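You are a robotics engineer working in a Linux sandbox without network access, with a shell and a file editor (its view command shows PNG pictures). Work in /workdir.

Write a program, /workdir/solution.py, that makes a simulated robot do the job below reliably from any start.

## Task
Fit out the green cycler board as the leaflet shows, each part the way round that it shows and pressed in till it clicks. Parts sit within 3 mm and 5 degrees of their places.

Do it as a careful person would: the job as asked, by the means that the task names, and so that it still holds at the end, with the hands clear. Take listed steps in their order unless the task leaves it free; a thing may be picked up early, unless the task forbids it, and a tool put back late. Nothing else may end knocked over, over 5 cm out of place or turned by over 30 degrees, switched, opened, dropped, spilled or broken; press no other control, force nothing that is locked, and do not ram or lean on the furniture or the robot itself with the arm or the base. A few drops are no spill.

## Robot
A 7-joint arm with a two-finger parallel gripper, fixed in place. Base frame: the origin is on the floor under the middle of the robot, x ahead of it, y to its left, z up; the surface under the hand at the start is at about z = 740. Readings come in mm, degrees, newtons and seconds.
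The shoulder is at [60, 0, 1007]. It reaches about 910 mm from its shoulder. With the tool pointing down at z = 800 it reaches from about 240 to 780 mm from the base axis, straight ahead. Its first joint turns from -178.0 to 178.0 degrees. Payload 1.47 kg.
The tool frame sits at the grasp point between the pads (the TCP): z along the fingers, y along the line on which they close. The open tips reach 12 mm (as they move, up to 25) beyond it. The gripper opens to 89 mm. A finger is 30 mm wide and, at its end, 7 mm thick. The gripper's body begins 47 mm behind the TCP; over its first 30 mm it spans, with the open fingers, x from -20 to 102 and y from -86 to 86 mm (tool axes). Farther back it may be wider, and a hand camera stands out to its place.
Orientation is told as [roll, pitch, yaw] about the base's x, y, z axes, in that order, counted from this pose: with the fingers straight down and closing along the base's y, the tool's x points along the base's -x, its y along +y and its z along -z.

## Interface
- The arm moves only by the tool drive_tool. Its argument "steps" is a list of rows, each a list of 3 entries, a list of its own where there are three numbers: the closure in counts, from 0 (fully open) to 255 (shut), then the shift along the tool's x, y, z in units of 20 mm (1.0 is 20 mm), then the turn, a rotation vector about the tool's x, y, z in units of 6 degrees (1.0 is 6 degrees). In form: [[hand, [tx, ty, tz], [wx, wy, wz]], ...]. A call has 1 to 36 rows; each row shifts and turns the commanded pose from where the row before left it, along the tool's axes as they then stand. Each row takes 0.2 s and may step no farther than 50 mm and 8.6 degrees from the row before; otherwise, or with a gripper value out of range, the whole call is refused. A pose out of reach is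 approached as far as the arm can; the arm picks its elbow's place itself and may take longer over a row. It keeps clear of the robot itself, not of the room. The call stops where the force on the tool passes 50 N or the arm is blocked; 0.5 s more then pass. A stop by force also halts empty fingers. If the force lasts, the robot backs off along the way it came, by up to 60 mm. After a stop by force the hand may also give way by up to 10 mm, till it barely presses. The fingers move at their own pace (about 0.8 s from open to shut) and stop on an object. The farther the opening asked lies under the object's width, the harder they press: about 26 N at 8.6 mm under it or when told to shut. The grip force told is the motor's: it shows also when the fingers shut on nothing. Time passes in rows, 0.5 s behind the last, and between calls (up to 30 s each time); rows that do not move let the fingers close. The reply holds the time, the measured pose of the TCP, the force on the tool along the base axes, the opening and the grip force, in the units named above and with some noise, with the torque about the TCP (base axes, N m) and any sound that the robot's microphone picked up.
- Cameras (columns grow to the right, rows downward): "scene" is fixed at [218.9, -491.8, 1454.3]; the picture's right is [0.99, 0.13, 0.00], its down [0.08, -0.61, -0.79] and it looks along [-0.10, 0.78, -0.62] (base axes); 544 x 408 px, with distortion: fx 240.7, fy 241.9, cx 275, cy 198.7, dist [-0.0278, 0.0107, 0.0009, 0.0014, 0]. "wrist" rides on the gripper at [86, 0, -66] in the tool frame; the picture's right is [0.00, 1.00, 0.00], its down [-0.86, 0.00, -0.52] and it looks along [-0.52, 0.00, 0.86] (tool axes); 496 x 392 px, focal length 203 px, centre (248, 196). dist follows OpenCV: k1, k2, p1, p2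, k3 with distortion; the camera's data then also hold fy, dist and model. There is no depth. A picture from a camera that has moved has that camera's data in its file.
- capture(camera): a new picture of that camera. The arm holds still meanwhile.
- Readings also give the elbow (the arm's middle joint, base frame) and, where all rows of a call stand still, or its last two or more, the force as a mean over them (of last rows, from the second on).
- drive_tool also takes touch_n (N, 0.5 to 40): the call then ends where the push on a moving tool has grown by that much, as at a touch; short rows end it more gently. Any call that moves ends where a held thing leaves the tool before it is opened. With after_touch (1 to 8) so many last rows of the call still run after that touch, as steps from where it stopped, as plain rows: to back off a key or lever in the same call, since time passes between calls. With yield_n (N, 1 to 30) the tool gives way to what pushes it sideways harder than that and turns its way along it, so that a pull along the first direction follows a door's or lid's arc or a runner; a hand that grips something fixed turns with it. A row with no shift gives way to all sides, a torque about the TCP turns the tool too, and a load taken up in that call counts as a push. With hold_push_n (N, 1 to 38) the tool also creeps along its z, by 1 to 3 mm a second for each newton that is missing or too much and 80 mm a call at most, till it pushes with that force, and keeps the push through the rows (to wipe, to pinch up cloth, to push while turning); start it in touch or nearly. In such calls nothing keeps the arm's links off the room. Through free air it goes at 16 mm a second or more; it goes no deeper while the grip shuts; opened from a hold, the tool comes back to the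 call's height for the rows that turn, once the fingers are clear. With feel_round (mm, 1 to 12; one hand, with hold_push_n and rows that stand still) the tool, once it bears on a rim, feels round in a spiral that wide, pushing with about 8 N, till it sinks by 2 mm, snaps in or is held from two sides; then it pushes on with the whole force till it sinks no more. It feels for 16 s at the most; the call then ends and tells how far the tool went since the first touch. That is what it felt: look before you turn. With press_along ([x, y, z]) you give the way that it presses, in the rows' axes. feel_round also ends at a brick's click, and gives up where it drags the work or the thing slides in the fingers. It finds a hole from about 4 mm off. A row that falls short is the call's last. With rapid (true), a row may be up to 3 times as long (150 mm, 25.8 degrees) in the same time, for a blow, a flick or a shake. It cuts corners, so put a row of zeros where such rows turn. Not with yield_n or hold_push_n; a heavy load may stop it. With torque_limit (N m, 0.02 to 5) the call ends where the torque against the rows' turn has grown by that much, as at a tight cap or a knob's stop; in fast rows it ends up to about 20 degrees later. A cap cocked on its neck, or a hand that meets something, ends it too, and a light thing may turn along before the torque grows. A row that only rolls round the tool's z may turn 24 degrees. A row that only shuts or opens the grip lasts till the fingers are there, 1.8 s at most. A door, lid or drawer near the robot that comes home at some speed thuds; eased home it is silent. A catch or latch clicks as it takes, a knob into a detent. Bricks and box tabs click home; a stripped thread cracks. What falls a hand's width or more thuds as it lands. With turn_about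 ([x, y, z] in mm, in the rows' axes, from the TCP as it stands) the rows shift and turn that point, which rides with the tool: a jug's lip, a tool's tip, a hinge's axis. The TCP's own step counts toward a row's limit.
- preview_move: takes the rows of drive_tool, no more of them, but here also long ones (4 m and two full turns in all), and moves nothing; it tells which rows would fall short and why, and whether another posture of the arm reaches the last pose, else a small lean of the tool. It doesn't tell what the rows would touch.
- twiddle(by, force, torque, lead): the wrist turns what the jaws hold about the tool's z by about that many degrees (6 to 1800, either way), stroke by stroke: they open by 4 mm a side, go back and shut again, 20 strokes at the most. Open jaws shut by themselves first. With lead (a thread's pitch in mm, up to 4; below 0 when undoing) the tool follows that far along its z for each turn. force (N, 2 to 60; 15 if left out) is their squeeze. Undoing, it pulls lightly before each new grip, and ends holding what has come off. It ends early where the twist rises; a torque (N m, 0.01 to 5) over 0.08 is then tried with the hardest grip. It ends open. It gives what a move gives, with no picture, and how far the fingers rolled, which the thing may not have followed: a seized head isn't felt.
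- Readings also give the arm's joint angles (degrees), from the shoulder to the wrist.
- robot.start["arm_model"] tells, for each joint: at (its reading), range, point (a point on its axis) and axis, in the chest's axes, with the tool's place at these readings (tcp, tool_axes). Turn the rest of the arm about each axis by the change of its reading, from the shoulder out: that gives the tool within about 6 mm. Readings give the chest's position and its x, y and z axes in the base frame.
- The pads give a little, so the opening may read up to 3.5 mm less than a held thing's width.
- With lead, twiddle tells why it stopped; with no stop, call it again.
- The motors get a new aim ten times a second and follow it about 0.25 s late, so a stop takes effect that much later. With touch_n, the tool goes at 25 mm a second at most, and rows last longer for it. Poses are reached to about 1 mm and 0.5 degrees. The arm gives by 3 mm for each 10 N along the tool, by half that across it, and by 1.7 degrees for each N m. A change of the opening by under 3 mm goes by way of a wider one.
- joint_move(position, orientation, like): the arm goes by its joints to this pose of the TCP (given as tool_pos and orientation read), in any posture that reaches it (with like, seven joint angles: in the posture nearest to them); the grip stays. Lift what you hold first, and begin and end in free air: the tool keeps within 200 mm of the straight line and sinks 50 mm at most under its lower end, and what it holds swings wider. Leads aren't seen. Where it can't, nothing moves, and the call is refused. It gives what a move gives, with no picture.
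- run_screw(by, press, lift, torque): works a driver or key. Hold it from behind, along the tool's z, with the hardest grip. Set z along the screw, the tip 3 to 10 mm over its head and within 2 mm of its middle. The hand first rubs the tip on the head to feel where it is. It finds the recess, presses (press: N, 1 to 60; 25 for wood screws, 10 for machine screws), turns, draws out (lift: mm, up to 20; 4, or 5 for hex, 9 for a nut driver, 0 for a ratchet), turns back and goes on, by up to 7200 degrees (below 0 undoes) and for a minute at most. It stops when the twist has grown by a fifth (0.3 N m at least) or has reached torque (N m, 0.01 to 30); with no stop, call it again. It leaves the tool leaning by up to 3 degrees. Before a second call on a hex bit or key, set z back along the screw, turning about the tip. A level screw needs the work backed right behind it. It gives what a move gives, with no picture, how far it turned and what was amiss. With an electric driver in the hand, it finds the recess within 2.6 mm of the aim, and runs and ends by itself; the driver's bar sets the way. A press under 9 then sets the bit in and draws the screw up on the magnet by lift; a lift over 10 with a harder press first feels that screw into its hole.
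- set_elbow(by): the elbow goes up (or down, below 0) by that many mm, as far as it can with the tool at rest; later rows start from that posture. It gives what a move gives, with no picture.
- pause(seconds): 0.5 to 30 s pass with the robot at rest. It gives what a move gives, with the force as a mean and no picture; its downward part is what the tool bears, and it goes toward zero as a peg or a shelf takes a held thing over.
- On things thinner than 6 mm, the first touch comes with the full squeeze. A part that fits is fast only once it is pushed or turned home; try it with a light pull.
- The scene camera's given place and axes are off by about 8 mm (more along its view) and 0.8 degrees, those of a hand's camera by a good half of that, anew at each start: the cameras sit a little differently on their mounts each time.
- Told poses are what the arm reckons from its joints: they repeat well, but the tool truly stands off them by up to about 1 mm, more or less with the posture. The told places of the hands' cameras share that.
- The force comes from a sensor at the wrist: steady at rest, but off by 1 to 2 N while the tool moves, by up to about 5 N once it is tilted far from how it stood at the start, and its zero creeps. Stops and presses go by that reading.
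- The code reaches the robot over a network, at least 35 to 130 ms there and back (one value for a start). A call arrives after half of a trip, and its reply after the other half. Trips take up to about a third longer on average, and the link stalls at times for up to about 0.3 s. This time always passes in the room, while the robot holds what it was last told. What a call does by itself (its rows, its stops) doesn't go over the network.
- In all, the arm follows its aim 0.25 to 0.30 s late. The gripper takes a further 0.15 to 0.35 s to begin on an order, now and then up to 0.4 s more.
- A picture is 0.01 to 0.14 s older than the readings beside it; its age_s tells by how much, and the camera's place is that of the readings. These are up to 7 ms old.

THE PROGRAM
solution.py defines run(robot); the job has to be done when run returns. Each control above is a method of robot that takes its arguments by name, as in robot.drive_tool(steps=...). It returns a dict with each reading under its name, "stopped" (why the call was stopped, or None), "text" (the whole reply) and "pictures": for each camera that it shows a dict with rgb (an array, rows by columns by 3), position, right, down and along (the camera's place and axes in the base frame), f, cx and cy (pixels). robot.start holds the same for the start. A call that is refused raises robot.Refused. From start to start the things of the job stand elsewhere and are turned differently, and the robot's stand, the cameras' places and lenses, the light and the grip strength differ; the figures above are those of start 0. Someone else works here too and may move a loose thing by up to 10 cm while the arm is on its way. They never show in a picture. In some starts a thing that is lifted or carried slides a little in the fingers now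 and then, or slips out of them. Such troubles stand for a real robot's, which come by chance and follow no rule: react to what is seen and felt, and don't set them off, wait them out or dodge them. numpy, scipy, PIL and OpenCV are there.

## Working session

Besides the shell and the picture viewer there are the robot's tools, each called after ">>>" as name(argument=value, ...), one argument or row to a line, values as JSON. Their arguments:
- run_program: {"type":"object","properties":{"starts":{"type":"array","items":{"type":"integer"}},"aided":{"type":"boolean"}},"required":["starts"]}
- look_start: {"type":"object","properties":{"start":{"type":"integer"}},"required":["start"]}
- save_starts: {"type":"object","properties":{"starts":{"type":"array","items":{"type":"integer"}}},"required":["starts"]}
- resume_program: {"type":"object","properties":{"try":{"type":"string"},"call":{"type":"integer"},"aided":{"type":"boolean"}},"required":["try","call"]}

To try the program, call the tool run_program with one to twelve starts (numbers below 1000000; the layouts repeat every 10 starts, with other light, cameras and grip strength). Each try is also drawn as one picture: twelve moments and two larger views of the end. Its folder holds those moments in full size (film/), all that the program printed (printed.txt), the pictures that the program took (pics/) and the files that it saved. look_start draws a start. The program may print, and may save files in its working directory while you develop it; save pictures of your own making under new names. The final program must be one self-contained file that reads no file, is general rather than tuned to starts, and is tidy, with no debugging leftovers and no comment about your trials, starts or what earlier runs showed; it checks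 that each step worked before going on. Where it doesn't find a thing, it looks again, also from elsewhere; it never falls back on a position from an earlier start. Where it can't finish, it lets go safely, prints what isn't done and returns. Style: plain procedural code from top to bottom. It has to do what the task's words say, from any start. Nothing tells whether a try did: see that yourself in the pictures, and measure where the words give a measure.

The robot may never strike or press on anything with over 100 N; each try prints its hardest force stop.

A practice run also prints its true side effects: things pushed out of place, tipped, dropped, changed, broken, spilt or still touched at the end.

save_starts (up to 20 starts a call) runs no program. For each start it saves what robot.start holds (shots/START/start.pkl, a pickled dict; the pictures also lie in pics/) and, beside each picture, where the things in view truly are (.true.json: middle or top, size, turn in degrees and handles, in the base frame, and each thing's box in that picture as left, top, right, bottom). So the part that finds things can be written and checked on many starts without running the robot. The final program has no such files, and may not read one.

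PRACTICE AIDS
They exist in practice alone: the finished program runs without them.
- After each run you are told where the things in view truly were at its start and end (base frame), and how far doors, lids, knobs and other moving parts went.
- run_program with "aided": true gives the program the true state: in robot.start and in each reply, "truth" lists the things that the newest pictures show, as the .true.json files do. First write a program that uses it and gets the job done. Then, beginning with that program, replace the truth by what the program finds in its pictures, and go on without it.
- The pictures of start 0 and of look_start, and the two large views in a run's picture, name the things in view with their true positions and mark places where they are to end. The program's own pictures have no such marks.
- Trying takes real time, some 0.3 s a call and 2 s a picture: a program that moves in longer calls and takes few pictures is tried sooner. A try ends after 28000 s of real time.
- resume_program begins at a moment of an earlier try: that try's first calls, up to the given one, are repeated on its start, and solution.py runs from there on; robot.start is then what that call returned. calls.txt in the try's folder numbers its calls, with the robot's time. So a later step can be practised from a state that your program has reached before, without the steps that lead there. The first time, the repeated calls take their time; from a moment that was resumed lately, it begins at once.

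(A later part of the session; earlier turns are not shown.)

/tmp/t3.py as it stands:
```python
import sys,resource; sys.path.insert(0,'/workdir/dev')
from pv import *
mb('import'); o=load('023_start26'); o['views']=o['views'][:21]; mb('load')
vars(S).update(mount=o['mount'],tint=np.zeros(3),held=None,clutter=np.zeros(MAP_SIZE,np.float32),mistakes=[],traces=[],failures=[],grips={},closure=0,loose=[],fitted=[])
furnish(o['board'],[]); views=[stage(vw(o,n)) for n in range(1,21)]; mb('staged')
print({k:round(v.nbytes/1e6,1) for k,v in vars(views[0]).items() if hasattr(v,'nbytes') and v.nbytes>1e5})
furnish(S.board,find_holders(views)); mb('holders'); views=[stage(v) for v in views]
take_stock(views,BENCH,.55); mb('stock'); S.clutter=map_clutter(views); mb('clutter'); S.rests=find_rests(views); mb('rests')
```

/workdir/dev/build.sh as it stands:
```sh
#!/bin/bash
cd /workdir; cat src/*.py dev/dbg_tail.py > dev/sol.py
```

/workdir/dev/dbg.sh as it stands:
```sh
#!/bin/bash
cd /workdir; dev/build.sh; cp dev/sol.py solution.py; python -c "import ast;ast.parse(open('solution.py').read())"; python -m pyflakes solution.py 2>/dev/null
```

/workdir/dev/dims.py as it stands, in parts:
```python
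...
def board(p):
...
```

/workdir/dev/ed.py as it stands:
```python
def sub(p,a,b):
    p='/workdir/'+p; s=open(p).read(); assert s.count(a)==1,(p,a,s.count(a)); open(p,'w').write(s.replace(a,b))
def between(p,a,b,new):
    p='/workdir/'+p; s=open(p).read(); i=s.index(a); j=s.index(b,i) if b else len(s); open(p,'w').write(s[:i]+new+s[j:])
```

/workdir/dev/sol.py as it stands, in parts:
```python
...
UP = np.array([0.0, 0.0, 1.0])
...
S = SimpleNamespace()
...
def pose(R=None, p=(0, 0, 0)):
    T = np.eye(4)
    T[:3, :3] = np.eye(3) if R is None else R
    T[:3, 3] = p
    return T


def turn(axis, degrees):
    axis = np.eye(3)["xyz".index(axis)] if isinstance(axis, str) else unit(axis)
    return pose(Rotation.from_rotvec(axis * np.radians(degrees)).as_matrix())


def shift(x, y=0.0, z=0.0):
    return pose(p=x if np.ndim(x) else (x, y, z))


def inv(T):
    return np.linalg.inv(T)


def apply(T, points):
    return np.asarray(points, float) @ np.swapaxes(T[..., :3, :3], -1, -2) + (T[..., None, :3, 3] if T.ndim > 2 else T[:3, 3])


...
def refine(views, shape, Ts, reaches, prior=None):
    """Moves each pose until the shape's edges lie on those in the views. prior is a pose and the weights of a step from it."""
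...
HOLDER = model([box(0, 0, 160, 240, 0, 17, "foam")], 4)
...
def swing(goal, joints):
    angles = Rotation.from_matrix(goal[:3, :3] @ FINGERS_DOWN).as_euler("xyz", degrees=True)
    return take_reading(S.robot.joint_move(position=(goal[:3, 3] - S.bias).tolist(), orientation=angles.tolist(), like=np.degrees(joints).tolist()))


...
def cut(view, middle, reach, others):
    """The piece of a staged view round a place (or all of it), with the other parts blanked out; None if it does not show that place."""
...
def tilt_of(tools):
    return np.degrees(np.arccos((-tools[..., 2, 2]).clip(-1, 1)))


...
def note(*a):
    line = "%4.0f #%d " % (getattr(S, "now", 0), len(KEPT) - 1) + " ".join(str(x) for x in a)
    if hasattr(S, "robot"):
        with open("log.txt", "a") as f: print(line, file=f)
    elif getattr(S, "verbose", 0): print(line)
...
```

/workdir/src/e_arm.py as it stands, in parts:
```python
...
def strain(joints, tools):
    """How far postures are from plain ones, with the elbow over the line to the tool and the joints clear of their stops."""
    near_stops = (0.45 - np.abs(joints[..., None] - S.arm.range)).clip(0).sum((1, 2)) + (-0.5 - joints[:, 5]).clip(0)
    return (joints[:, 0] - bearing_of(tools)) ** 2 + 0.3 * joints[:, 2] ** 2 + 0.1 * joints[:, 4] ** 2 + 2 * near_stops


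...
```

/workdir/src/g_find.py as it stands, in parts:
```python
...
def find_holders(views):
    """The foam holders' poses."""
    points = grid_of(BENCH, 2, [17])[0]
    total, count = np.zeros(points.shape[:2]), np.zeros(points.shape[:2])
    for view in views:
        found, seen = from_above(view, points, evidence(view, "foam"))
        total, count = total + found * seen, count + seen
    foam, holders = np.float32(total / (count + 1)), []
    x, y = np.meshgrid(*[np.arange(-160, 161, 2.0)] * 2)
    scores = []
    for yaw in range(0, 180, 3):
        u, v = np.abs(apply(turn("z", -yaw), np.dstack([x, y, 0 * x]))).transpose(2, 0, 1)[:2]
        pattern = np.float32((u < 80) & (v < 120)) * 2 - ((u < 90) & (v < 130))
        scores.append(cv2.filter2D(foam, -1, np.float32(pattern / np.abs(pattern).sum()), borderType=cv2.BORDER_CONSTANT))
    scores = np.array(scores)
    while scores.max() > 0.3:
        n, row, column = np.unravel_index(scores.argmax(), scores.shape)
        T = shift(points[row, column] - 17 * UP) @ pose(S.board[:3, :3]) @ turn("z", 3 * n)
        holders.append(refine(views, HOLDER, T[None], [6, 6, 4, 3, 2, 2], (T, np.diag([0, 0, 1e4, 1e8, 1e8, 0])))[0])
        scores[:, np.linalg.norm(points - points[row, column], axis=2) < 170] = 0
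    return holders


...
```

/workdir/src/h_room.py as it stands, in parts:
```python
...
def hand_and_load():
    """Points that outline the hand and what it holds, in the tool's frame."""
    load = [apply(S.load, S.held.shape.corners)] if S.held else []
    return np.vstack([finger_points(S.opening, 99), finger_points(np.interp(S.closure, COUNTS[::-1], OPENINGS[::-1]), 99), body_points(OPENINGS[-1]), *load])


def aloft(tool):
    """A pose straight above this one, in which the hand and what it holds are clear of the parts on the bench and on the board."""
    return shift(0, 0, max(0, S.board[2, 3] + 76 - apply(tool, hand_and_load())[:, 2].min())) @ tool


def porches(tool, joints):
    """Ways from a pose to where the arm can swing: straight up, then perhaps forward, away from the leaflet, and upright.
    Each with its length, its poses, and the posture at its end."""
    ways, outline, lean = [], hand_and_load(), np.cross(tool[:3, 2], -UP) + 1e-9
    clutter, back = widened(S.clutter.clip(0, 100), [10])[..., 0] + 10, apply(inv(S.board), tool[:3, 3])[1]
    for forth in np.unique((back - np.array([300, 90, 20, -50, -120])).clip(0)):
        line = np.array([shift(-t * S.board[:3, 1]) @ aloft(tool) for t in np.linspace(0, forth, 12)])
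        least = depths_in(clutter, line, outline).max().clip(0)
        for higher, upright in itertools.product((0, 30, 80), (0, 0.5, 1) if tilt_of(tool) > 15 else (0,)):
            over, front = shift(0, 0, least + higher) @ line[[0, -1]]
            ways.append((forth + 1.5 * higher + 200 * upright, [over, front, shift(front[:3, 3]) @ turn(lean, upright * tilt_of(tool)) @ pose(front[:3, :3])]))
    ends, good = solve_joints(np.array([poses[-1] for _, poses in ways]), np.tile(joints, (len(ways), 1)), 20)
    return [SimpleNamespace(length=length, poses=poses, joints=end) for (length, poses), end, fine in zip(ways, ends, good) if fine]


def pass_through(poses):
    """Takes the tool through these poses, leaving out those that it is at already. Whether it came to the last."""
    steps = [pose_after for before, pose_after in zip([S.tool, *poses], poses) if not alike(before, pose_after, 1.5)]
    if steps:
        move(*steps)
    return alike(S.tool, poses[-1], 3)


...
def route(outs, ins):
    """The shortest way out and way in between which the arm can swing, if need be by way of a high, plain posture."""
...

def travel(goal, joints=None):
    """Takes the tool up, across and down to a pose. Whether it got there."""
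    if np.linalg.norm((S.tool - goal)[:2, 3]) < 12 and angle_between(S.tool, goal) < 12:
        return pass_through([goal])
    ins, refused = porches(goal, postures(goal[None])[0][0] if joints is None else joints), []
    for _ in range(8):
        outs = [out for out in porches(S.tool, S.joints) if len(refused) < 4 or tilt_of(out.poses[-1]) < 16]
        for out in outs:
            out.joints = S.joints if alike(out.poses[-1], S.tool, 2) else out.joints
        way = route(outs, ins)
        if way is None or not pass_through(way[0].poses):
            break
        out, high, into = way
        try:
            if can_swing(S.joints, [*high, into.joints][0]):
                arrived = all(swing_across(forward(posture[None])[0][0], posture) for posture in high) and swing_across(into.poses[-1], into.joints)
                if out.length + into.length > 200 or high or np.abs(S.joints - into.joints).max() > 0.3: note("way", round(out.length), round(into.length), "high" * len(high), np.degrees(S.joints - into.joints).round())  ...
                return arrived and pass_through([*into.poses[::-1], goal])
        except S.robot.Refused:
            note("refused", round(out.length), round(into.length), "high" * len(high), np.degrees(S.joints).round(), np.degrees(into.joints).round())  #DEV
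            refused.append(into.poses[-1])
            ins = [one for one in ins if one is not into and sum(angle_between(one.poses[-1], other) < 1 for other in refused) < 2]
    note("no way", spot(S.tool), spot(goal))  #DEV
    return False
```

```bash
cd /workdir && sed -n '/^def find_holders/,/^def middle_of/p' src/g_find.py | tail -12; PYTHONPATH=dev python - <<'EOF'
from ed import *
sub('src/g_find.py','''holders.append(refine(views, HOLDER, T[None],''','''near = [cut(view, None, None, []) for view in views if np.linalg.norm((view.cam - T)[:2, 3]) < 330]
        holders.append(refine(near, HOLDER, T[None],''') if '\n        holders.append(refine(views' in open('src/g_find.py').read() else sub('src/g_find.py','''holders.append(refine(views, HOLDER, T[None],''','''near = [cut(view, None, None, []) for view in views if np.linalg.norm((view.cam - T)[:2, 3]) < 330]
            holders.append(refine(near, HOLDER, T[None],''')
sub('src/e_arm.py','''.sum((1, 2)) + (-0.5 - joints[:, 5]).clip(0)''','''.sum((1, 2)) + (-0.5 - joints[:, 5]).clip(0) + 4 * (joints[:, 3] - 2.8).clip(0)''')
EOF
dev/dbg.sh; OMP_NUM_THREADS=1 python /tmp/t3.py | tail -4; (OMP_NUM_THREADS=1 python dev/dry.py 9 0 > /tmp/d1.txt 2>&1 &) ; OMP_NUM_THREADS=1 python dev/dry.py 7 4 2>&1 | sed 's/  */ /g; s/\. / /g'; sleep 20; cat /tmp/d1.txt | sed 's/  */ /g; s/\. / /g'
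```

```text
        pattern = np.float32((u < 80) & (v < 120)) * 2 - ((u < 90) & (v < 130))
        scores.append(cv2.filter2D(foam, -1, np.float32(pattern / np.abs(pattern).sum()), borderType=cv2.BORDER_CONSTANT))
    scores = np.array(scores)
    while scores.max() > 0.3:
        n, row, column = np.unravel_index(scores.argmax(), scores.shape)
        T = shift(points[row, column] - 17 * UP) @ pose(S.board[:3, :3]) @ turn("z", 3 * n)
        holders.append(refine(views, HOLDER, T[None], [6, 6, 4, 3, 2, 2], (T, np.diag([0, 0, 1e4, 1e8, 1e8, 0])))[0])
        scores[:, np.linalg.norm(points - points[row, column], axis=2) < 170] = 0
    return holders


def middle_of(part):
holders 483 262
stock 483 248
clutter 483 271
rests 483 271
7 br:1s1/0 gr:11r41/40(0 205),1s0/0 gr:1s1/0 br:5s21/30 rf:10s62/30 yf:12r10/10,8s60/30 bf:14r3/10,8s60/30 gf:13r1/0,8s60/30 tb:1s1/0 tb:1s1/0 tb:7r30/60,1s0/0 tb:2s39/0 cc:1s0/0 hs:2s20/10 dd:2s18/20 rk:2s2/0 wk:2s1/0 41s
4 br:1s2/0 gr:1s0/0 gr:3s21/20 br:1s12/10 rf:11r1/0,8s60/30 yf:14r9/10,8s60/30 bf:11s51/40 gf:12s36/40 tb:2s1/0 tb:1s1/0 tb:1s1/0 tb:8r50/40,1s0/0 cc:9r42/40(238 0),1s0/0 hs:4s3/40 dd:2s15/0 rk:2s2/0 wk:6s6/10 25s
peak MB 374
 FAIL from [-273 -176 27.] t119 y147 [ 125 14 -74 171 121 69 -168.] to [-25 -30 79.] t150 y-90 [ 38 3 5 147 96 1 81.] [ True] 6 27 selfok 6 27 now [-273 -176 103.] t119 y147 [ 168 30 -118 174 111 77 -145.]
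9 br:3s52/30 gr:2s10/10 gr:3s21/20 br:7r9/10,4s60/30 rf:12r12/0,8s60/30 yf:11s60/30 bf:13s61/30 FAIL10 gf:12r11/10,8s60/30 tb:1s1/0 tb:6r30/60,1s0/0 tb:1s2/0 tb:2s23/20 cc:1s11/0 hs:3s14/30 dd:5s27/10 rk:3s9/10 wk:NOPLAN 39s
0 br:2s19/20 gr:1s11/10 gr:1s1/0 br:1s1/0 rf:13r2/0,8s60/30 yf:13r8/0,8s60/30 bf:12r9/10(200 124),8s60/30 gf:13r3/0,8s60/30 tb:1s0/0 tb:1s1/0 tb:8r1/0,6r30/60,1s0/0 tb:1s12/10 cc:1s1/0 hs:1s2/0 dd:1s2/0 rk:NOPLAN wk:NOPLAN 29s
peak MB 353
```

```bash
cd /workdir && PYTHONPATH=dev python - <<'EOF'
from ed import *
sub('src/h_room.py','''        way = route(outs, ins)
        if way is None or not pass_through(way[0].poses):
            break
''','''        way = route(outs, ins)
        if way is None and n < 4 and S.tool[2, 3] < S.board[2, 3] + 220:
            unfold()
            continue
        if way is None or not pass_through(way[0].poses):
            break
''')
sub('src/h_room.py','''    for _ in range(8):
        outs = [out''','''    for n in range(8):
        outs = [out''')
sub('src/h_room.py','def travel(goal','''def unfold():
    """Takes the tool up, to the front and upright, out of a posture from which the arm cannot swing."""
    over, (x, y, _) = aloft(S.tool), apply(inv(S.board), S.tool[:3, 3])
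    front = shift(S.board[:3, 1] * min(-40 - y, 0) + 30 * UP) @ over
    note("unfold", np.degrees(S.joints).round())  #DEV
    pass_through([over, front, pose(upright(over, 1)[:3, :3], apply(S.board, (np.clip(x, -250, 250), -40, 240)))])


def travel(goal''')
sub('src/h_room.py','''    ways, outline, lean = [], hand_and_load(), np.cross(tool[:3, 2], -UP) + 1e-9
''','''    ways, outline = [], hand_and_load()
''')
sub('src/h_room.py','''        for higher, upright in itertools.product(''','''        for higher, share in itertools.product(''')
sub('src/h_room.py','''ways.append((forth + 1.5 * higher + 200 * upright, [over, front, shift(front[:3, 3]) @ turn(lean, upright * tilt_of(tool)) @ pose(front[:3, :3])]))''','''ways.append((forth + 1.5 * higher + 200 * share, [over, front, upright(front, share)]))''')
sub('src/h_room.py','def porches(tool','''def upright(tool, share):
    """A pose with this share of its lean taken out."""
    return shift(tool[:3, 3]) @ turn(np.cross(tool[:3, 2], -UP) + 1e-9, share * tilt_of(tool)) @ pose(tool[:3, :3])


def porches(tool''')
EOF
dev/dbg.sh; OMP_NUM_THREADS=1 python dev/dry.py 9 2>&1 | sed 's/  */ /g; s/\. / /g' | cut -c1-200
```

```text
9 br:3s52/30 gr:2s10/10 gr:3s21/20 br:7r9/10,4s60/30 rf:12r12/0,8s60/30 yf:11s60/30 bf:13s61/30 gf:12r11/10,8s60/30 tb:1s1/0 tb:6r30/60,1s0/0 tb:1s2/0 tb:2s23/20 cc:1s11/0 hs:3s14/30 dd:5s27/10 rk:3s9
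peak MB 346
```

>>> run_program(
  starts=[21,23,24,29,20],
  aided=true,
)

```text
start 21: the program ran to its end; ended at 1848 s after 1207 calls; force stops 0; side effects: none; picture: runs/026_start21/film.png
truly, at the start (base frame, mm): blue relay middle [334.0, 633.0, 758.0], turned 33.0 degrees; red fuse middle [397.0, 209.0, 744.0], turned -90.0 degrees; terminal block middle [775.0, 19.0, 753.0], turned -172.0 degrees; grey relay middle [145.0, 472.0, 758.0], turned -175.0 degrees; yellow fuse middle [377.0, 254.0, 748.0], turned -26.0 degrees; terminal block middle [369.0, 157.0, 753.0], turned -145.0 degrees; grey relay middle [325.0, 197.0, 758.0], turned 172.0 degrees; blue fuse middle [377.0, 395.0, 748.0], turned -168.0 degrees; terminal block middle [431.0, 139.0, 753.0], turned -72.0 degrees; blue relay middle [279.0, 271.0, 758.0], turned 164.0 degrees; green fuse middle [384.0, 544.0, 744.0], turned -112.0 degrees; terminal block middle [493.0, 94.0, 753.0], turned -147.0 degrees; converter module middle [781.0, 95.0, 760.0], turned -131.0 degrees; display module middle [508.0, 16.0, 750.0], turned -59.0 degrees; red knob middle [698.0, -6.0, 765.0], turned -10.0 degrees; white knob middle [665.0, -25.0, 765.0], turned -27.0 degrees
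truly, at the end (base frame, mm): blue relay middle [542.0, 285.0, 776.0], turned -45.0 degrees; red fuse middle [399.0, 354.0, 774.0], turned 135.0 degrees; terminal block middle [472.0, 214.0, 771.0], turned -45.0 degrees; grey relay middle [471.0, 356.0, 776.0], turned -46.0 degrees; yellow fuse middle [434.0, 318.0, 774.0], turned 135.0 degrees; terminal block middle [436.0, 250.0, 771.0], turned -45.0 degrees; grey relay middle [507.0, 320.0, 776.0], turned -46.0 degrees; blue fuse middle [470.0, 283.0, 774.0], turned 135.0 degrees; terminal block middle [366.0, 320.0, 771.0], turned -45.0 degrees; blue relay middle [436.0, 391.0, 776.0], turned -45.0 degrees; green fuse middle [505.0, 247.0, 774.0], turned -45.0 degrees; terminal block middle [401.0, 285.0, 771.0], turned -45.0 degrees; converter module middle [786.0, 101.0, 762.0], turned -136.0 degrees; display module middle [508.0, 16.0, 750.0], turned -59.0 degrees; red knob middle [630.0, -1.0, 765.0], turned -76.0 degrees; white knob middle [614.0, 10.0, 765.0], turned -47.0 degrees
ABORT hits 0 t 1848 pics 192

start 23: the program ran to its end; ended at 1147 s after 800 calls; force stops 0; side effects: none; picture: runs/026_start23/film.png
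truly, at the start (base frame, mm): blue relay middle [375.0, 102.0, 758.0], turned 56.0 degrees; red fuse middle [491.0, 11.0, 744.0], turned 126.0 degrees; terminal block middle [812.0, -152.0, 753.0], turned -60.0 degrees; grey relay middle [455.0, 446.0, 758.0], turned -4.0 degrees; yellow fuse middle [324.0, 128.0, 744.0], turned 139.0 degrees; terminal block middle [531.0, -34.0, 753.0], turned -20.0 degrees; grey relay middle [221.0, 229.0, 758.0], turned 134.0 degrees; blue fuse middle [386.0, 206.0, 747.0], turned -24.0 degrees; terminal block middle [598.0, -133.0, 753.0], turned 30.0 degrees; blue relay middle [263.0, 190.0, 758.0], turned -151.0 degrees; green fuse middle [431.0, 56.0, 744.0], turned 109.0 degrees; terminal block middle [728.0, 40.0, 748.0], turned -127.0 degrees; converter module middle [769.0, 3.0, 760.0], turned -45.0 degrees; display module middle [916.0, 63.0, 750.0], turned 143.0 degrees; red knob middle [568.0, -73.0, 748.0], turned -167.0 degrees; white knob middle [631.0, -172.0, 748.0], turned 58.0 degrees
truly, at the end (base frame, mm): blue relay middle [613.0, 143.0, 776.0], turned -45.0 degrees; red fuse middle [470.0, 212.0, 774.0], turned 135.0 degrees; terminal block middle [507.0, 108.0, 771.0], turned -45.0 degrees; grey relay middle [578.0, 179.0, 776.0], turned -45.0 degrees; yellow fuse middle [505.0, 177.0, 774.0], turned 135.0 degrees; terminal block middle [436.0, 179.0, 771.0], turned -45.0 degrees; grey relay middle [542.0, 214.0, 776.0], turned -45.0 degrees; blue fuse middle [540.0, 142.0, 774.0], turned 135.0 degrees; terminal block middle [472.0, 144.0, 771.0], turned -45.0 degrees; blue relay middle [507.0, 250.0, 776.0], turned -46.0 degrees; green fuse middle [576.0, 106.0, 774.0], turned 135.0 degrees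; terminal block middle [542.0, 73.0, 771.0], turned -45.0 degrees; converter module middle [671.0, 88.0, 768.0], turned -45.0 degrees; display module middle [634.0, 51.0, 768.0], turned -45.0 degrees; red knob middle [583.0, 35.0, 772.0], turned 14.0 degrees; white knob middle [618.0, 0.0, 772.0], turned 112.0 degrees

start 24: the program ran to its end; ended at 1297 s after 910 calls; force stops 2, the hardest at 50 N; side effects: none; picture: runs/026_start24/film.png
truly, at the start (base frame, mm): blue relay middle [84.0, 486.0, 758.0], turned -132.0 degrees; red fuse middle [421.0, 104.0, 744.0], turned 123.0 degrees; terminal block middle [463.0, 68.0, 753.0], turned -94.0 degrees; grey relay middle [226.0, 564.0, 758.0], turned 173.0 degrees; yellow fuse middle [267.0, 286.0, 744.0], turned -83.0 degrees; terminal block middle [586.0, 112.0, 753.0], turned -159.0 degrees; grey relay middle [314.0, 210.0, 758.0], turned 41.0 degrees; blue fuse middle [256.0, 215.0, 744.0], turned -149.0 degrees; terminal block middle [620.0, 145.0, 751.0], turned 153.0 degrees; blue relay middle [378.0, 612.0, 758.0], turned -142.0 degrees; green fuse middle [303.0, 336.0, 746.0], turned -135.0 degrees; terminal block middle [364.0, 157.0, 753.0], turned -20.0 degrees; converter module middle [810.0, 195.0, 750.0], turned 42.0 degrees; display module middle [634.0, -117.0, 749.0], turned 50.0 degrees; red knob middle [597.0, 65.0, 765.0], turned -120.0 degrees; white knob middle [469.0, 238.0, 764.0], turned -113.0 degrees
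truly, at the end (base frame, mm): blue relay middle [507.0, 249.0, 776.0], turned -45.0 degrees; terminal block middle [330.0, 285.0, 771.0], turned -45.0 degrees; grey relay middle [471.0, 285.0, 776.0], turned -45.0 degrees; yellow fuse middle [399.0, 283.0, 774.0], turned 135.0 degrees; terminal block middle [401.0, 214.0, 771.0], turned -45.0 degrees; grey relay middle [436.0, 320.0, 776.0], turned -45.0 degrees; blue fuse middle [434.0, 247.0, 774.0], turned 135.0 degrees; terminal block middle [436.0, 179.0, 771.0], turned -45.0 degrees; blue relay middle [401.0, 356.0, 776.0], turned -45.0 degrees; green fuse middle [470.0, 212.0, 774.0], turned 135.0 degrees; terminal block middle [366.0, 250.0, 771.0], turned -45.0 degrees; converter module middle [565.0, 194.0, 768.0], turned -45.0 degrees; display module middle [527.0, 157.0, 768.0], turned -45.0 degrees; white knob middle [512.0, 106.0, 772.0], turned 138.0 degrees; heat sink middle [565.0, 194.0, 783.0], turned 135.0 degrees; relay holder middle [246.0, 416.0, 748.0], turned -45.0 degrees
ABORT hits 2 t 1297 pics 124

start 29: the program ran to its end; ended at 1293 s after 893 calls; force stops 0; side effects: none; picture: runs/026_start29/film.png
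truly, at the start (base frame, mm): blue relay middle [375.0, 136.0, 753.0], turned 117.0 degrees; red fuse middle [336.0, 367.0, 745.0], turned 44.0 degrees; terminal block middle [616.0, -147.0, 753.0], turned 27.0 degrees; grey relay middle [294.0, 614.0, 758.0], turned 84.0 degrees; yellow fuse middle [254.0, 248.0, 744.0], turned 147.0 degrees; terminal block middle [307.0, 194.0, 753.0], turned -69.0 degrees; grey relay middle [214.0, 558.0, 758.0], turned -24.0 degrees; blue fuse middle [134.0, 323.0, 744.0], turned 15.0 degrees; terminal block middle [658.0, -108.0, 748.0], turned 27.0 degrees; blue relay middle [100.0, 446.0, 755.0], turned 132.0 degrees; green fuse middle [429.0, 563.0, 744.0], turned -156.0 degrees; converter module middle [442.0, 105.0, 754.0], turned -115.0 degrees; display module middle [517.0, 59.0, 754.0], turned -175.0 degrees; red knob middle [499.0, 138.0, 764.0], turned 42.0 degrees; white knob middle [577.0, 91.0, 750.0], turned 56.0 degrees; heat sink middle [734.0, 129.0, 756.0], turned -159.0 degrees
truly, at the end (base frame, mm): blue relay middle [507.0, 250.0, 776.0], turned -46.0 degrees; red fuse middle [363.0, 318.0, 774.0], turned 135.0 degrees; terminal block middle [366.0, 250.0, 771.0], turned -45.0 degrees; grey relay middle [472.0, 285.0, 776.0], turned -45.0 degrees; yellow fuse middle [399.0, 283.0, 774.0], turned 135.0 degrees; terminal block middle [330.0, 285.0, 771.0], turned -45.0 degrees; grey relay middle [436.0, 321.0, 776.0], turned -45.0 degrees; blue fuse middle [434.0, 247.0, 774.0], turned 135.0 degrees; terminal block middle [436.0, 179.0, 771.0], turned -45.0 degrees; blue relay middle [401.0, 356.0, 776.0], turned -46.0 degrees; green fuse middle [469.0, 212.0, 774.0], turned 135.0 degrees; terminal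 block middle [401.0, 214.0, 771.0], turned -46.0 degrees; converter module middle [565.0, 194.0, 768.0], turned -45.0 degrees; display module middle [527.0, 157.0, 769.0], turned -45.0 degrees; red knob middle [477.0, 141.0, 772.0], turned 3.0 degrees; white knob middle [512.0, 106.0, 772.0], turned 30.0 degrees

start 20: the program ran to its end; ended at 1744 s after 1191 calls; force stops 0; side effects: none; picture: runs/026_start20/film.png
truly, at the start (base frame, mm): blue relay middle [356.0, 183.0, 758.0], turned -150.0 degrees; red fuse middle [298.0, 560.0, 744.0], turned 23.0 degrees; terminal block middle [413.0, 34.0, 753.0], turned -2.0 degrees; grey relay middle [234.0, 299.0, 758.0], turned 116.0 degrees; yellow fuse middle [429.0, 125.0, 747.0], turned -2.0 degrees; terminal block middle [702.0, 127.0, 751.0], turned -126.0 degrees; grey relay middle [269.0, 182.0, 758.0], turned 54.0 degrees; blue fuse middle [343.0, 646.0, 744.0], turned 179.0 degrees; terminal block middle [772.0, 214.0, 753.0], turned 15.0 degrees; blue relay middle [363.0, 563.0, 758.0], turned 97.0 degrees; green fuse middle [78.0, 477.0, 744.0], turned -49.0 degrees; terminal block middle [259.0, 251.0, 753.0], turned 84.0 degrees; converter module middle [623.0, 112.0, 760.0], turned -48.0 degrees; display module middle [371.0, 89.0, 750.0], turned 111.0 degrees; red knob middle [387.0, 237.0, 764.0], turned 146.0 degrees; white knob middle [399.0, 321.0, 764.0], turned -23.0 degrees
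truly, at the end (base frame, mm): blue relay middle [365.0, 391.0, 776.0], turned -45.0 degrees; red fuse middle [328.0, 353.0, 774.0], turned -45.0 degrees; terminal block middle [330.0, 285.0, 771.0], turned -45.0 degrees; grey relay middle [401.0, 356.0, 776.0], turned -45.0 degrees; yellow fuse middle [363.0, 318.0, 774.0], turned 135.0 degrees; terminal block middle [401.0, 214.0, 771.0], turned -45.0 degrees; grey relay middle [436.0, 320.0, 776.0], turned -45.0 degrees; blue fuse middle [399.0, 283.0, 774.0], turned 135.0 degrees; terminal block middle [366.0, 250.0, 771.0], turned -45.0 degrees; blue relay middle [472.0, 285.0, 776.0], turned -44.0 degrees; green fuse middle [434.0, 248.0, 774.0], turned 135.0 degrees; terminal block middle [295.0, 320.0, 771.0], turned -45.0 degrees; converter module middle [530.0, 230.0, 768.0], turned -45.0 degrees; display module middle [492.0, 192.0, 769.0], turned -45.0 degrees; red knob middle [441.0, 177.0, 772.0], turned 70.0 degrees; white knob middle [477.0, 141.0, 772.0], turned -103.0 degrees
ABORT hits 0 t 1744 pics 192
```

```bash
cd /workdir; ls; cat dev/lg.sh; wc -l src/*.py; ls -d */ | head -50
```

```text
dev
pics
runs
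shots
solution.py
src
start0
#!/bin/bash
# compact log: lg.sh RUN START [from-regex]
cat /workdir/runs/$1_start$2/log.txt | grep -v "changed by as much\|sank and bears.* snap\| down \[\| board \[" | sed 's/\[ */[/g; s/  */ /g; s/\. / /g; s/\.\]/]/g; s/-0 /0 /g' | cut -c1-190
   166 src/a_shapes.py
   123 src/b_edges.py
    29 src/c_hand.py
   107 src/d_board.py
    84 src/d_parts.py
   146 src/e_arm.py
   123 src/f_colours.py
   284 src/g_find.py
   195 src/h_room.py
   204 src/i_look.py
   217 src/j_grips.py
   346 src/k_job.py
  2024 total
dev/
pics/
runs/
shots/
src/
start0/
```

```bash
cd /workdir; cat src/k_job.py
```

```text
# ---------------------------------------------------------------- the job

PUSH, MOST_JOLTS = 22, 4


def holds(plan):
    return plan.width - 4.5 < S.opening < plan.width + 2.5


def back_off(opening):
    """Lets go and draws the fingers out."""
    S.held, start = None, S.tool
    set_opening(opening)
    move(start, raised(start, 42), stride=12)


def ease(idle):
    """Gives way to the force on the tool until little of it is left."""
    for _ in range(3):
        force = S.force - idle
        if np.linalg.norm(force) > 4:
            move(shift(0.12 * (force + S.tool[:3, 2] * (force @ S.tool[:3, 2]))) @ S.tool, stride=2)


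def overhang(part):
    """The shift that takes a part out from under the board's edge, where it may lie with a corner."""
    points, half = apply(inv(S.board) @ part.pose, part.shape.rim), BOARD.pieces[0].half[:2]
    axis = np.argmax(np.abs(points.mean(0)[:2]) - half)
    inside = half + 1.5 - np.abs(points[points[:, 2] < 14.5, :2])
    return S.board[:3, axis] * np.sign(points[:, axis].mean()) * min(inside[inside.min(1) > 0, axis].max(initial=0), 9)


def still_there(part):
    """Takes a last look at a part from over it. Whether it lies as it did."""
    before, view = part.pose, stage(photograph())
    review(view)
    if not any(other is part for other in S.loose):
        return False
    if not track(part, view):
        part.sure, part.views = 0.6, [view]
        return False
    if not part.shape.round and len(part.views) > 2 and not getattr(part, "checked", False):
        tracked, part.checked = part.pose, True
        refit(part, part.views)
        part.pose = tracked if same_pose(part.shape, tracked, part.pose, 2.5, 8) else part.pose
    return same_pose(part.shape, before, part.pose, 2, 5)


def allow_for_skew(part, plan, goal):
    """Tells from the opening how far a part that was taken askew has turned in between the fingers."""
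    square = goal @ inv(plan.grip)
    poses = nudged(square, np.linspace(0, 1, 13)[:, None] * offset(square, part.pose))
    spans = np.ptp(apply(poses, part.shape.corners) @ goal[:3, 1], axis=1)
    best = np.abs(spans - S.opening).argmin()
    plan.grip, plan.width = inv(poses[best]) @ goal, spans[best]


def pick_up(part, plan):
    """Takes a part as planned. Whether it is in the hand."""
    before, tips = part.pose, apply(plan.pick, finger_points(plan.openings[0], 99))
    height = max(apply(before, part.shape.corners)[:, 2].max() + 12 - tips[:, 2].min(), 20)
    aim_opening(plan.openings[0])
    if not travel(raised(plan.pick, height)):
        S.failures.append(plan.pick)
        return False
    if not still_there(part):
        return False
    goal = shift(middle_of(part) - apply(before, part.shape.body.mid)) @ plan.pick if part.shape.round else part.pose @ inv(before) @ plan.pick
    move(raised(goal, height - 8))
    settle(raised(goal, height - 8), 0.5)
    drive(still(2))
    idle = S.force[2]
    move(goal, stride=5, touch_n=6)
    if not alike(S.tool, goal, 1.5): note("down", show6(goal, S.tool), S.force.round(1))  #DEV
    if alike(S.tool, goal, 2.5):
        set_opening(0)
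        if abs(S.opening - plan.width) > 1: note("shut", S.opening, plan.width, S.force.round(1))  #DEV
        if S.opening > plan.width + 1.5 and not plan.seated and not part.shape.round:
            allow_for_skew(part, plan, goal)
        if holds(plan):
            S.held, plan.grip, start = part, plan.grip @ inv(goal) @ S.tool, S.tool
            S.load, out = inv(plan.grip), shift(overhang(part))
            drive(rows_through([out @ raised(start, 1), out @ raised(start, 16)], 4) + still(2))
            if S.force[2] < idle - 1.5 or out[:3, 3].any(): note("lifted", out[:3, 3].round(1), S.opening, S.force.round(1))  #DEV
            if S.force[2] > idle - 2.2:
                return True
            move(start, stride=4, touch_n=8)
            part.tries += 3
    S.failures.append(plan.pick)
    back_off(plan.openings[0])
    part.sure, part.views = 0.6, []
    return False


def hover_over(part, plan, height):
    """Brings the held part over its place and sees how it sits in the hand. Gives the view, or None if the part is not there."""
    if not travel(shift(0, 0, height) @ plan.target @ plan.grip) or not holds(plan):
        return None
    view = stage(photograph())
    plan.grips = fit_in_hand(part, view, plan.grip)
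    plan.grip = plan.grips[0]
    return view


def set_down_at(part, plan):
    """Sets the held part down at a rest, and looks how it lies."""
    taken = plan.grip
    if hover_over(part, plan, 22) is None:
        return False
    goal = plan.target @ plan.grip if angle_between(taken, plan.grip) < 15 else plan.target @ taken
    goal = shift(UP * (apply(plan.target, part.shape.corners)[:, 2].min() - apply(goal @ inv(plan.grip), part.shape.corners)[:, 2].min())) @ goal
    move(shift(0, 0, 7) @ goal, stride=10)
    move(shift(0, 0, -4) @ goal, stride=2, touch_n=3)
    note("set down", show6(goal, S.tool)[:3], S.force.round(1))  #DEV
    part.pose = set_down(part.shape, (S.tool @ inv(plan.grip))[None])[0]
    back_off(plan.openings[1])
    part.views, part.checked = [], True
    part.sure, part.lead = (1, 1) if track(part, stage(photograph())) else (0.6, 0)
    return True


def put_away(part, plan):
    """Sets down a held part that cannot go where it was to go, to be looked at anew."""
    part.pose, shape, others = S.tool @ inv(plan.grip), part.shape, [other for other in S.loose if other is not part]
    faces = steady_faces(shape)
    costs = awkwardness(np.array([resting_on(shape, face, S.board[:3, 3] + UP) @ plan.grip for face in faces]), np.full(len(faces), plan.width))
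    for face in faces[np.argsort(costs)[:np.isfinite(costs).sum()]]:
        rest = choose_rest(room_for(placed(others)), part, others, face, *[(plan.grip, plan.width)] * 2) if holds(plan) else None
        if rest is not None:
            plan.target, plan.openings = rest[0] @ inv(plan.grip), (0, rest[1])
            if set_down_at(part, plan):
                part.lead = 0
                return
    if holds(plan):
        travel(aloft(pose(S.tool[:3, :3], min(S.rests, key=lambda rest: np.linalg.norm(rest - S.board[:3, 3]), default=on_board(0, -130)))))
        move(shift(0, 0, -160) @ S.tool, stride=5, touch_n=4)
    part.pose = S.tool @ inv(plan.grip)
    back_off(min(plan.width + 12, OPENINGS[-1]))
    lose(part)


def caught():
    """Whether the held part is stopped both ways along the pads, as it is in its socket and not beside it."""
    start, way, stops = S.tool, unit(np.cross(S.tool[:3, 1], UP)), []
    for sign in (1, -1):
        stops.append(move(shift(3.5 * sign * way) @ start, stride=0.7, touch_n=4)["stopped"])
        move(start, stride=2)
    note("caught", [bool(stop) for stop in stops])  #DEV
    return all(stops)


def feel_in(part, plan, goal):
    """Lowers the held part to its seat, feeling for the socket, and presses. Whether it went in."""
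    entry, latched, over = part.shape.entry, S.latched, shift(0, 0, part.shape.entry + 4) @ goal
    move(shift(0, 0, 6) @ over, over, stride=8)
    settle(over)
    idle = S.force
    move(shift(0, 0, -1) @ goal, stride=2, touch_n=4)
    note("touch", spot(S.tool, goal) @ np.kron(np.eye(2), goal[:3, :3].T @ S.board[:3, :3]), S.force.round(1), S.latched - latched)  #DEV
    if S.latched <= latched and (S.tool - goal)[2, 3] > 1.5:
        drive(still(10), hold_push_n=12, feel_round=4, press_along=(-UP @ S.tool[:3, :3]).tolist())
        note("felt", spot(S.tool, goal) @ np.kron(np.eye(2), goal[:3, :3].T @ S.board[:3, :3]), S.force.round(1), S.latched - latched)  #DEV
    if S.latched <= latched and (S.tool - goal)[2, 3] < entry - 1:
        move(shift(0, 0, -9 - (S.tool - goal)[2, 3]) @ S.tool, stride=1, touch_n=PUSH)
        note("pushed", spot(S.tool, goal) @ np.kron(np.eye(2), goal[:3, :3].T @ S.board[:3, :3]), S.force.round(1), S.latched - latched)  #DEV
    ease(idle)
    if S.latched > latched or ((S.tool - goal)[2, 3] < entry - 4 and holds(plan) and caught()):
        return True
    move(shift(0, 0, entry + 10 - (S.tool - goal)[2, 3]) @ S.tool, stride=4)
    return False


def press_in(part, plan):
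    """Puts the held part into its socket. Whether it went in."""
    view = hover_over(part, plan, part.shape.entry + 14)
    if view is None or len(plan.grips) < 2:
        return False
    seat, room = board_here(view) @ inv(S.board) @ plan.target, room_for(placed(S.loose, part))
    for grip in plan.grips:
        if holds(plan) and depths_in(room.fingers, (seat @ grip)[None], finger_points(plan.width, 4))[0, 0] < 2 and feel_in(part, plan, seat @ grip):
            return True
    return False


def standing(part, seat):
    """Looks how far a part stands over its seat; None if it is not in that seat the right way round."""
    view, shape = stage(photograph()), part.shape
    part.pose = board_here(view) @ inv(S.board) @ seat
    views = close_views([view], part)
    if not views:
        return None
    Ts = np.array([part.pose @ shift(0, 0, z) @ turn("z", a) for z in np.arange(0, shape.entry + 1, 1.5) for a in (0, 180)])
    S.held = part
    T = best_of(views, shape, Ts, 1, True)
    fit = judge(views, shape, refine(views, shape, T, [2, 2, 2], (T[0], stiffness((0.3, 0.3, 2), 0.6))))
    S.held = None
    note("standing", spot(fit.pose, part.pose)[[0, 1, 2, 5]], "c%.2f e%.2f" % (fit.colour, fit.edges))  #DEV
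    keep_fit(view, fit)  #DEV
    return (fit.pose - part.pose)[2, 3] if fit.sure > 0.55 and same_pose(shape, part.pose, fit.pose, 15, 10) else None


def press_on(part, seat):
    """Presses on a part with the shut fingertips, held across it."""
    top = apply(seat, (0, 0, part.shape.height))
    tools = np.array([shift(top + UP * fingertip(0)) @ pose(S.board[:3, :3]) @ turn("z", a) @ pose(FINGERS_DOWN) for a in range(0, 360, 30)])
    joints, good = postures(tools)
    costs = crowding(room_for(placed(S.loose, part)), shift(0, 0, 2) @ tools, 0) + strain(joints, tools) + np.abs(tools[:, :3, 0] @ S.board[:3, 0]) + 99 * ~good
    aim_opening(0)
    goal = tools[np.argmin(costs)]
    if costs.min() < 99 and travel(shift(0, 0, part.shape.entry + 8) @ goal):
        drive(still(3))
        move(shift(0, 0, -1) @ goal, stride=3, touch_n=4)
        move(shift(0, 0, -11 - (S.tool - goal)[2, 3]) @ S.tool, stride=1, touch_n=PUSH + 6)
        note("pressed on", spot(S.tool, goal), S.force.round(1), S.latched, len(S.fitted))  #DEV
        move(shift(0, 0, 20) @ S.tool, stride=10)
        back_off(60)


def make_fast(part, seat, latched):
    """Makes sure, by eye and by ear, that a part which stands in its socket is home: more must be latched than before."""
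    height = standing(part, seat)
    for _ in range(2):
        if height is not None and (S.latched <= latched or height > 2.5):
            press_on(part, seat)
            height = standing(part, seat)
    if height is None or height > 2.5:
        part.sure, part.views = 0.6, []
        return False
    S.loose, part.pose = [other for other in S.loose if other is not part], seat
    S.fitted.append(part)
    lay_ground()
    return True


def carry_out(part, plan, seat):
    """Makes one planned move. Whether the part is fitted after it."""
    grips = S.grips[part.shape.name]
    plan.width, plan.grip = grips.widths[plan.number], grips.tools[plan.number]
    plan.target = plan.place @ inv(plan.grip)
    note("plan", part.shape.name, "%.1f" % plan.cost, "seat" if plan.seated else "rest", spot(part.pose), "tilt", tilt_of(plan.pick).round(), tilt_of(plan.place).round(), np.round(plan.openings, 1), "carry %.1f press %.1f" % (grips.carry[plan.number], grips.press[plan.number]))  #DEV
    if not pick_up(part, plan):
        return False
    latched = S.latched
    if plan.seated and press_in(part, plan):
        back_off(plan.openings[1])
        return make_fast(part, seat, latched)
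    if plan.seated or not set_down_at(part, plan):
        S.failures += [plan.place] if holds(plan) else []
        put_away(part, plan)
    return False


def in_the_way(part, seat):
    """The loose parts that lie on the board near a seat."""
    return [other for other in S.loose if other is not part and (np.abs(apply(inv(S.board), middle_of(other))[:2]) < BOARD.pieces[0].half[:2] + 5).all()
            and np.linalg.norm((middle_of(other) - seat[:3, 3])[:2]) < 110 and other.tries < 4]


def fit_part(shape, seat):
    """Brings a part of this kind to its seat. Whether it is fitted."""
    S.failures = []
    for _ in range(16):
        if S.traces or not any(part.shape is shape for part in S.loose):
            look_again(shape)
        choice = [part for part in S.loose if part.shape is shape]
        if not choice or min(part.tries for part in choice) > 9 or S.jolts >= MOST_JOLTS:
            return False
        part = min(choice, key=lambda part: (np.linalg.norm(middle_of(part) - seat[:3, 3]) > 40, part.tries // 3, -part.pose[2, 2]))
        mover = next(iter(in_the_way(part, seat)), part)
        mover.tries += 1
        if not examine(mover):
            continue
        if mover is part and part.tries < 7 and np.linalg.norm((part.pose - seat)[:2, 3]) < 2 and same_pose(shape, part.pose, seat, 14, 8):
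            latched = S.latched
            press_on(part, seat)
            if make_fast(part, seat, latched - 1):
                return True
            continue
        home = seat if mover is part else S.board @ shift(next(at for kind, at in STEPS if kind is mover.shape))
        plan = plan_move(mover, home, [other for other in S.loose if other is not mover], mover is not part)
        if plan is None:
            note("no plan", mover.shape.name, spot(mover.pose))  #DEV
            mover.sure = min(mover.sure, 0.7)
        elif carry_out(mover, plan, seat):
            return True
    return False


def is_taken(at):
    return any(np.linalg.norm(part.pose[:3, 3] - on_board(*at)) < 5 for part in S.fitted)


def check_board():
    """Strikes off the fitted parts that are no longer in their seats, and presses on the others while fewer are latched than fitted."""
    views = [view for x in (-90, 0, 90) for view in looks_at(on_board(x, 0, 40), [(90, 25)], 180, 120)]
    for part in [part for part in S.fitted if sum(gone(part, view) for view in views) > 1]:
        lose(part)
    lay_ground()
    for part in S.fitted[::-1]:
        covered = part.shape is CONVERTER and any(other.shape is HEAT_SINK for other in S.fitted)
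        if S.latched < len(S.fitted) and not covered and S.jolts < MOST_JOLTS:
            press_on(part, part.pose)
    note("checked", len(S.fitted), S.latched)  #DEV


def take_bearings(start):
    """Finds the board, the holders, the parts and the free places on the bench. Whether the board was found."""
    views = find_board(start)
    if views is None:
        return False
    views += survey(0)
    furnish(S.board, find_holders(views))
    views = [stage(view) for view in views]
    take_stock(views, BENCH, 0.55)
    S.clutter = map_clutter(views)
    S.rests = find_rests(views)
    lay_ground()
    note("stock", len(S.loose), len(S.rests), show6(np.eye(4), S.mount))  #DEV
    return True


def run(robot):
    vars(S).update(robot=robot, arm=read_arm(robot.start), bias=np.zeros(3), pictures=0, closure=0, latched=0, jolts=0, mount=np.eye(4), tint=np.zeros(3),
                   held=None, loose=[], fitted=[], mistakes=[], traces=[], failures=[], grips={}, clutter=np.zeros(MAP_SIZE, np.float32))
    take_reading(robot.start)
    if not take_bearings(robot.start):
        print("Not done: the board was not found, so no part is fitted.")
        return
    for _ in range(2):
        for part in S.loose:
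            part.tries = 0
        for shape, at in STEPS:
            bears = shape is not HEAT_SINK or any(part.shape is CONVERTER for part in S.fitted)
            if not is_taken(at) and bears and S.jolts < MOST_JOLTS:
                note("==== step", [a for _, a in STEPS].index(at), shape.name)  #DEV
                fit_part(shape, S.board @ shift(at))
        check_board()
        if len(S.fitted) == len(STEPS):
            break
    move(aloft(S.tool))
    for shape, at in STEPS:
        if not is_taken(at):
            print(f"Not done: the {shape.name} at x = {at[0]}, y = {at[1]} mm on the board.")
    finish()  #DEV
```

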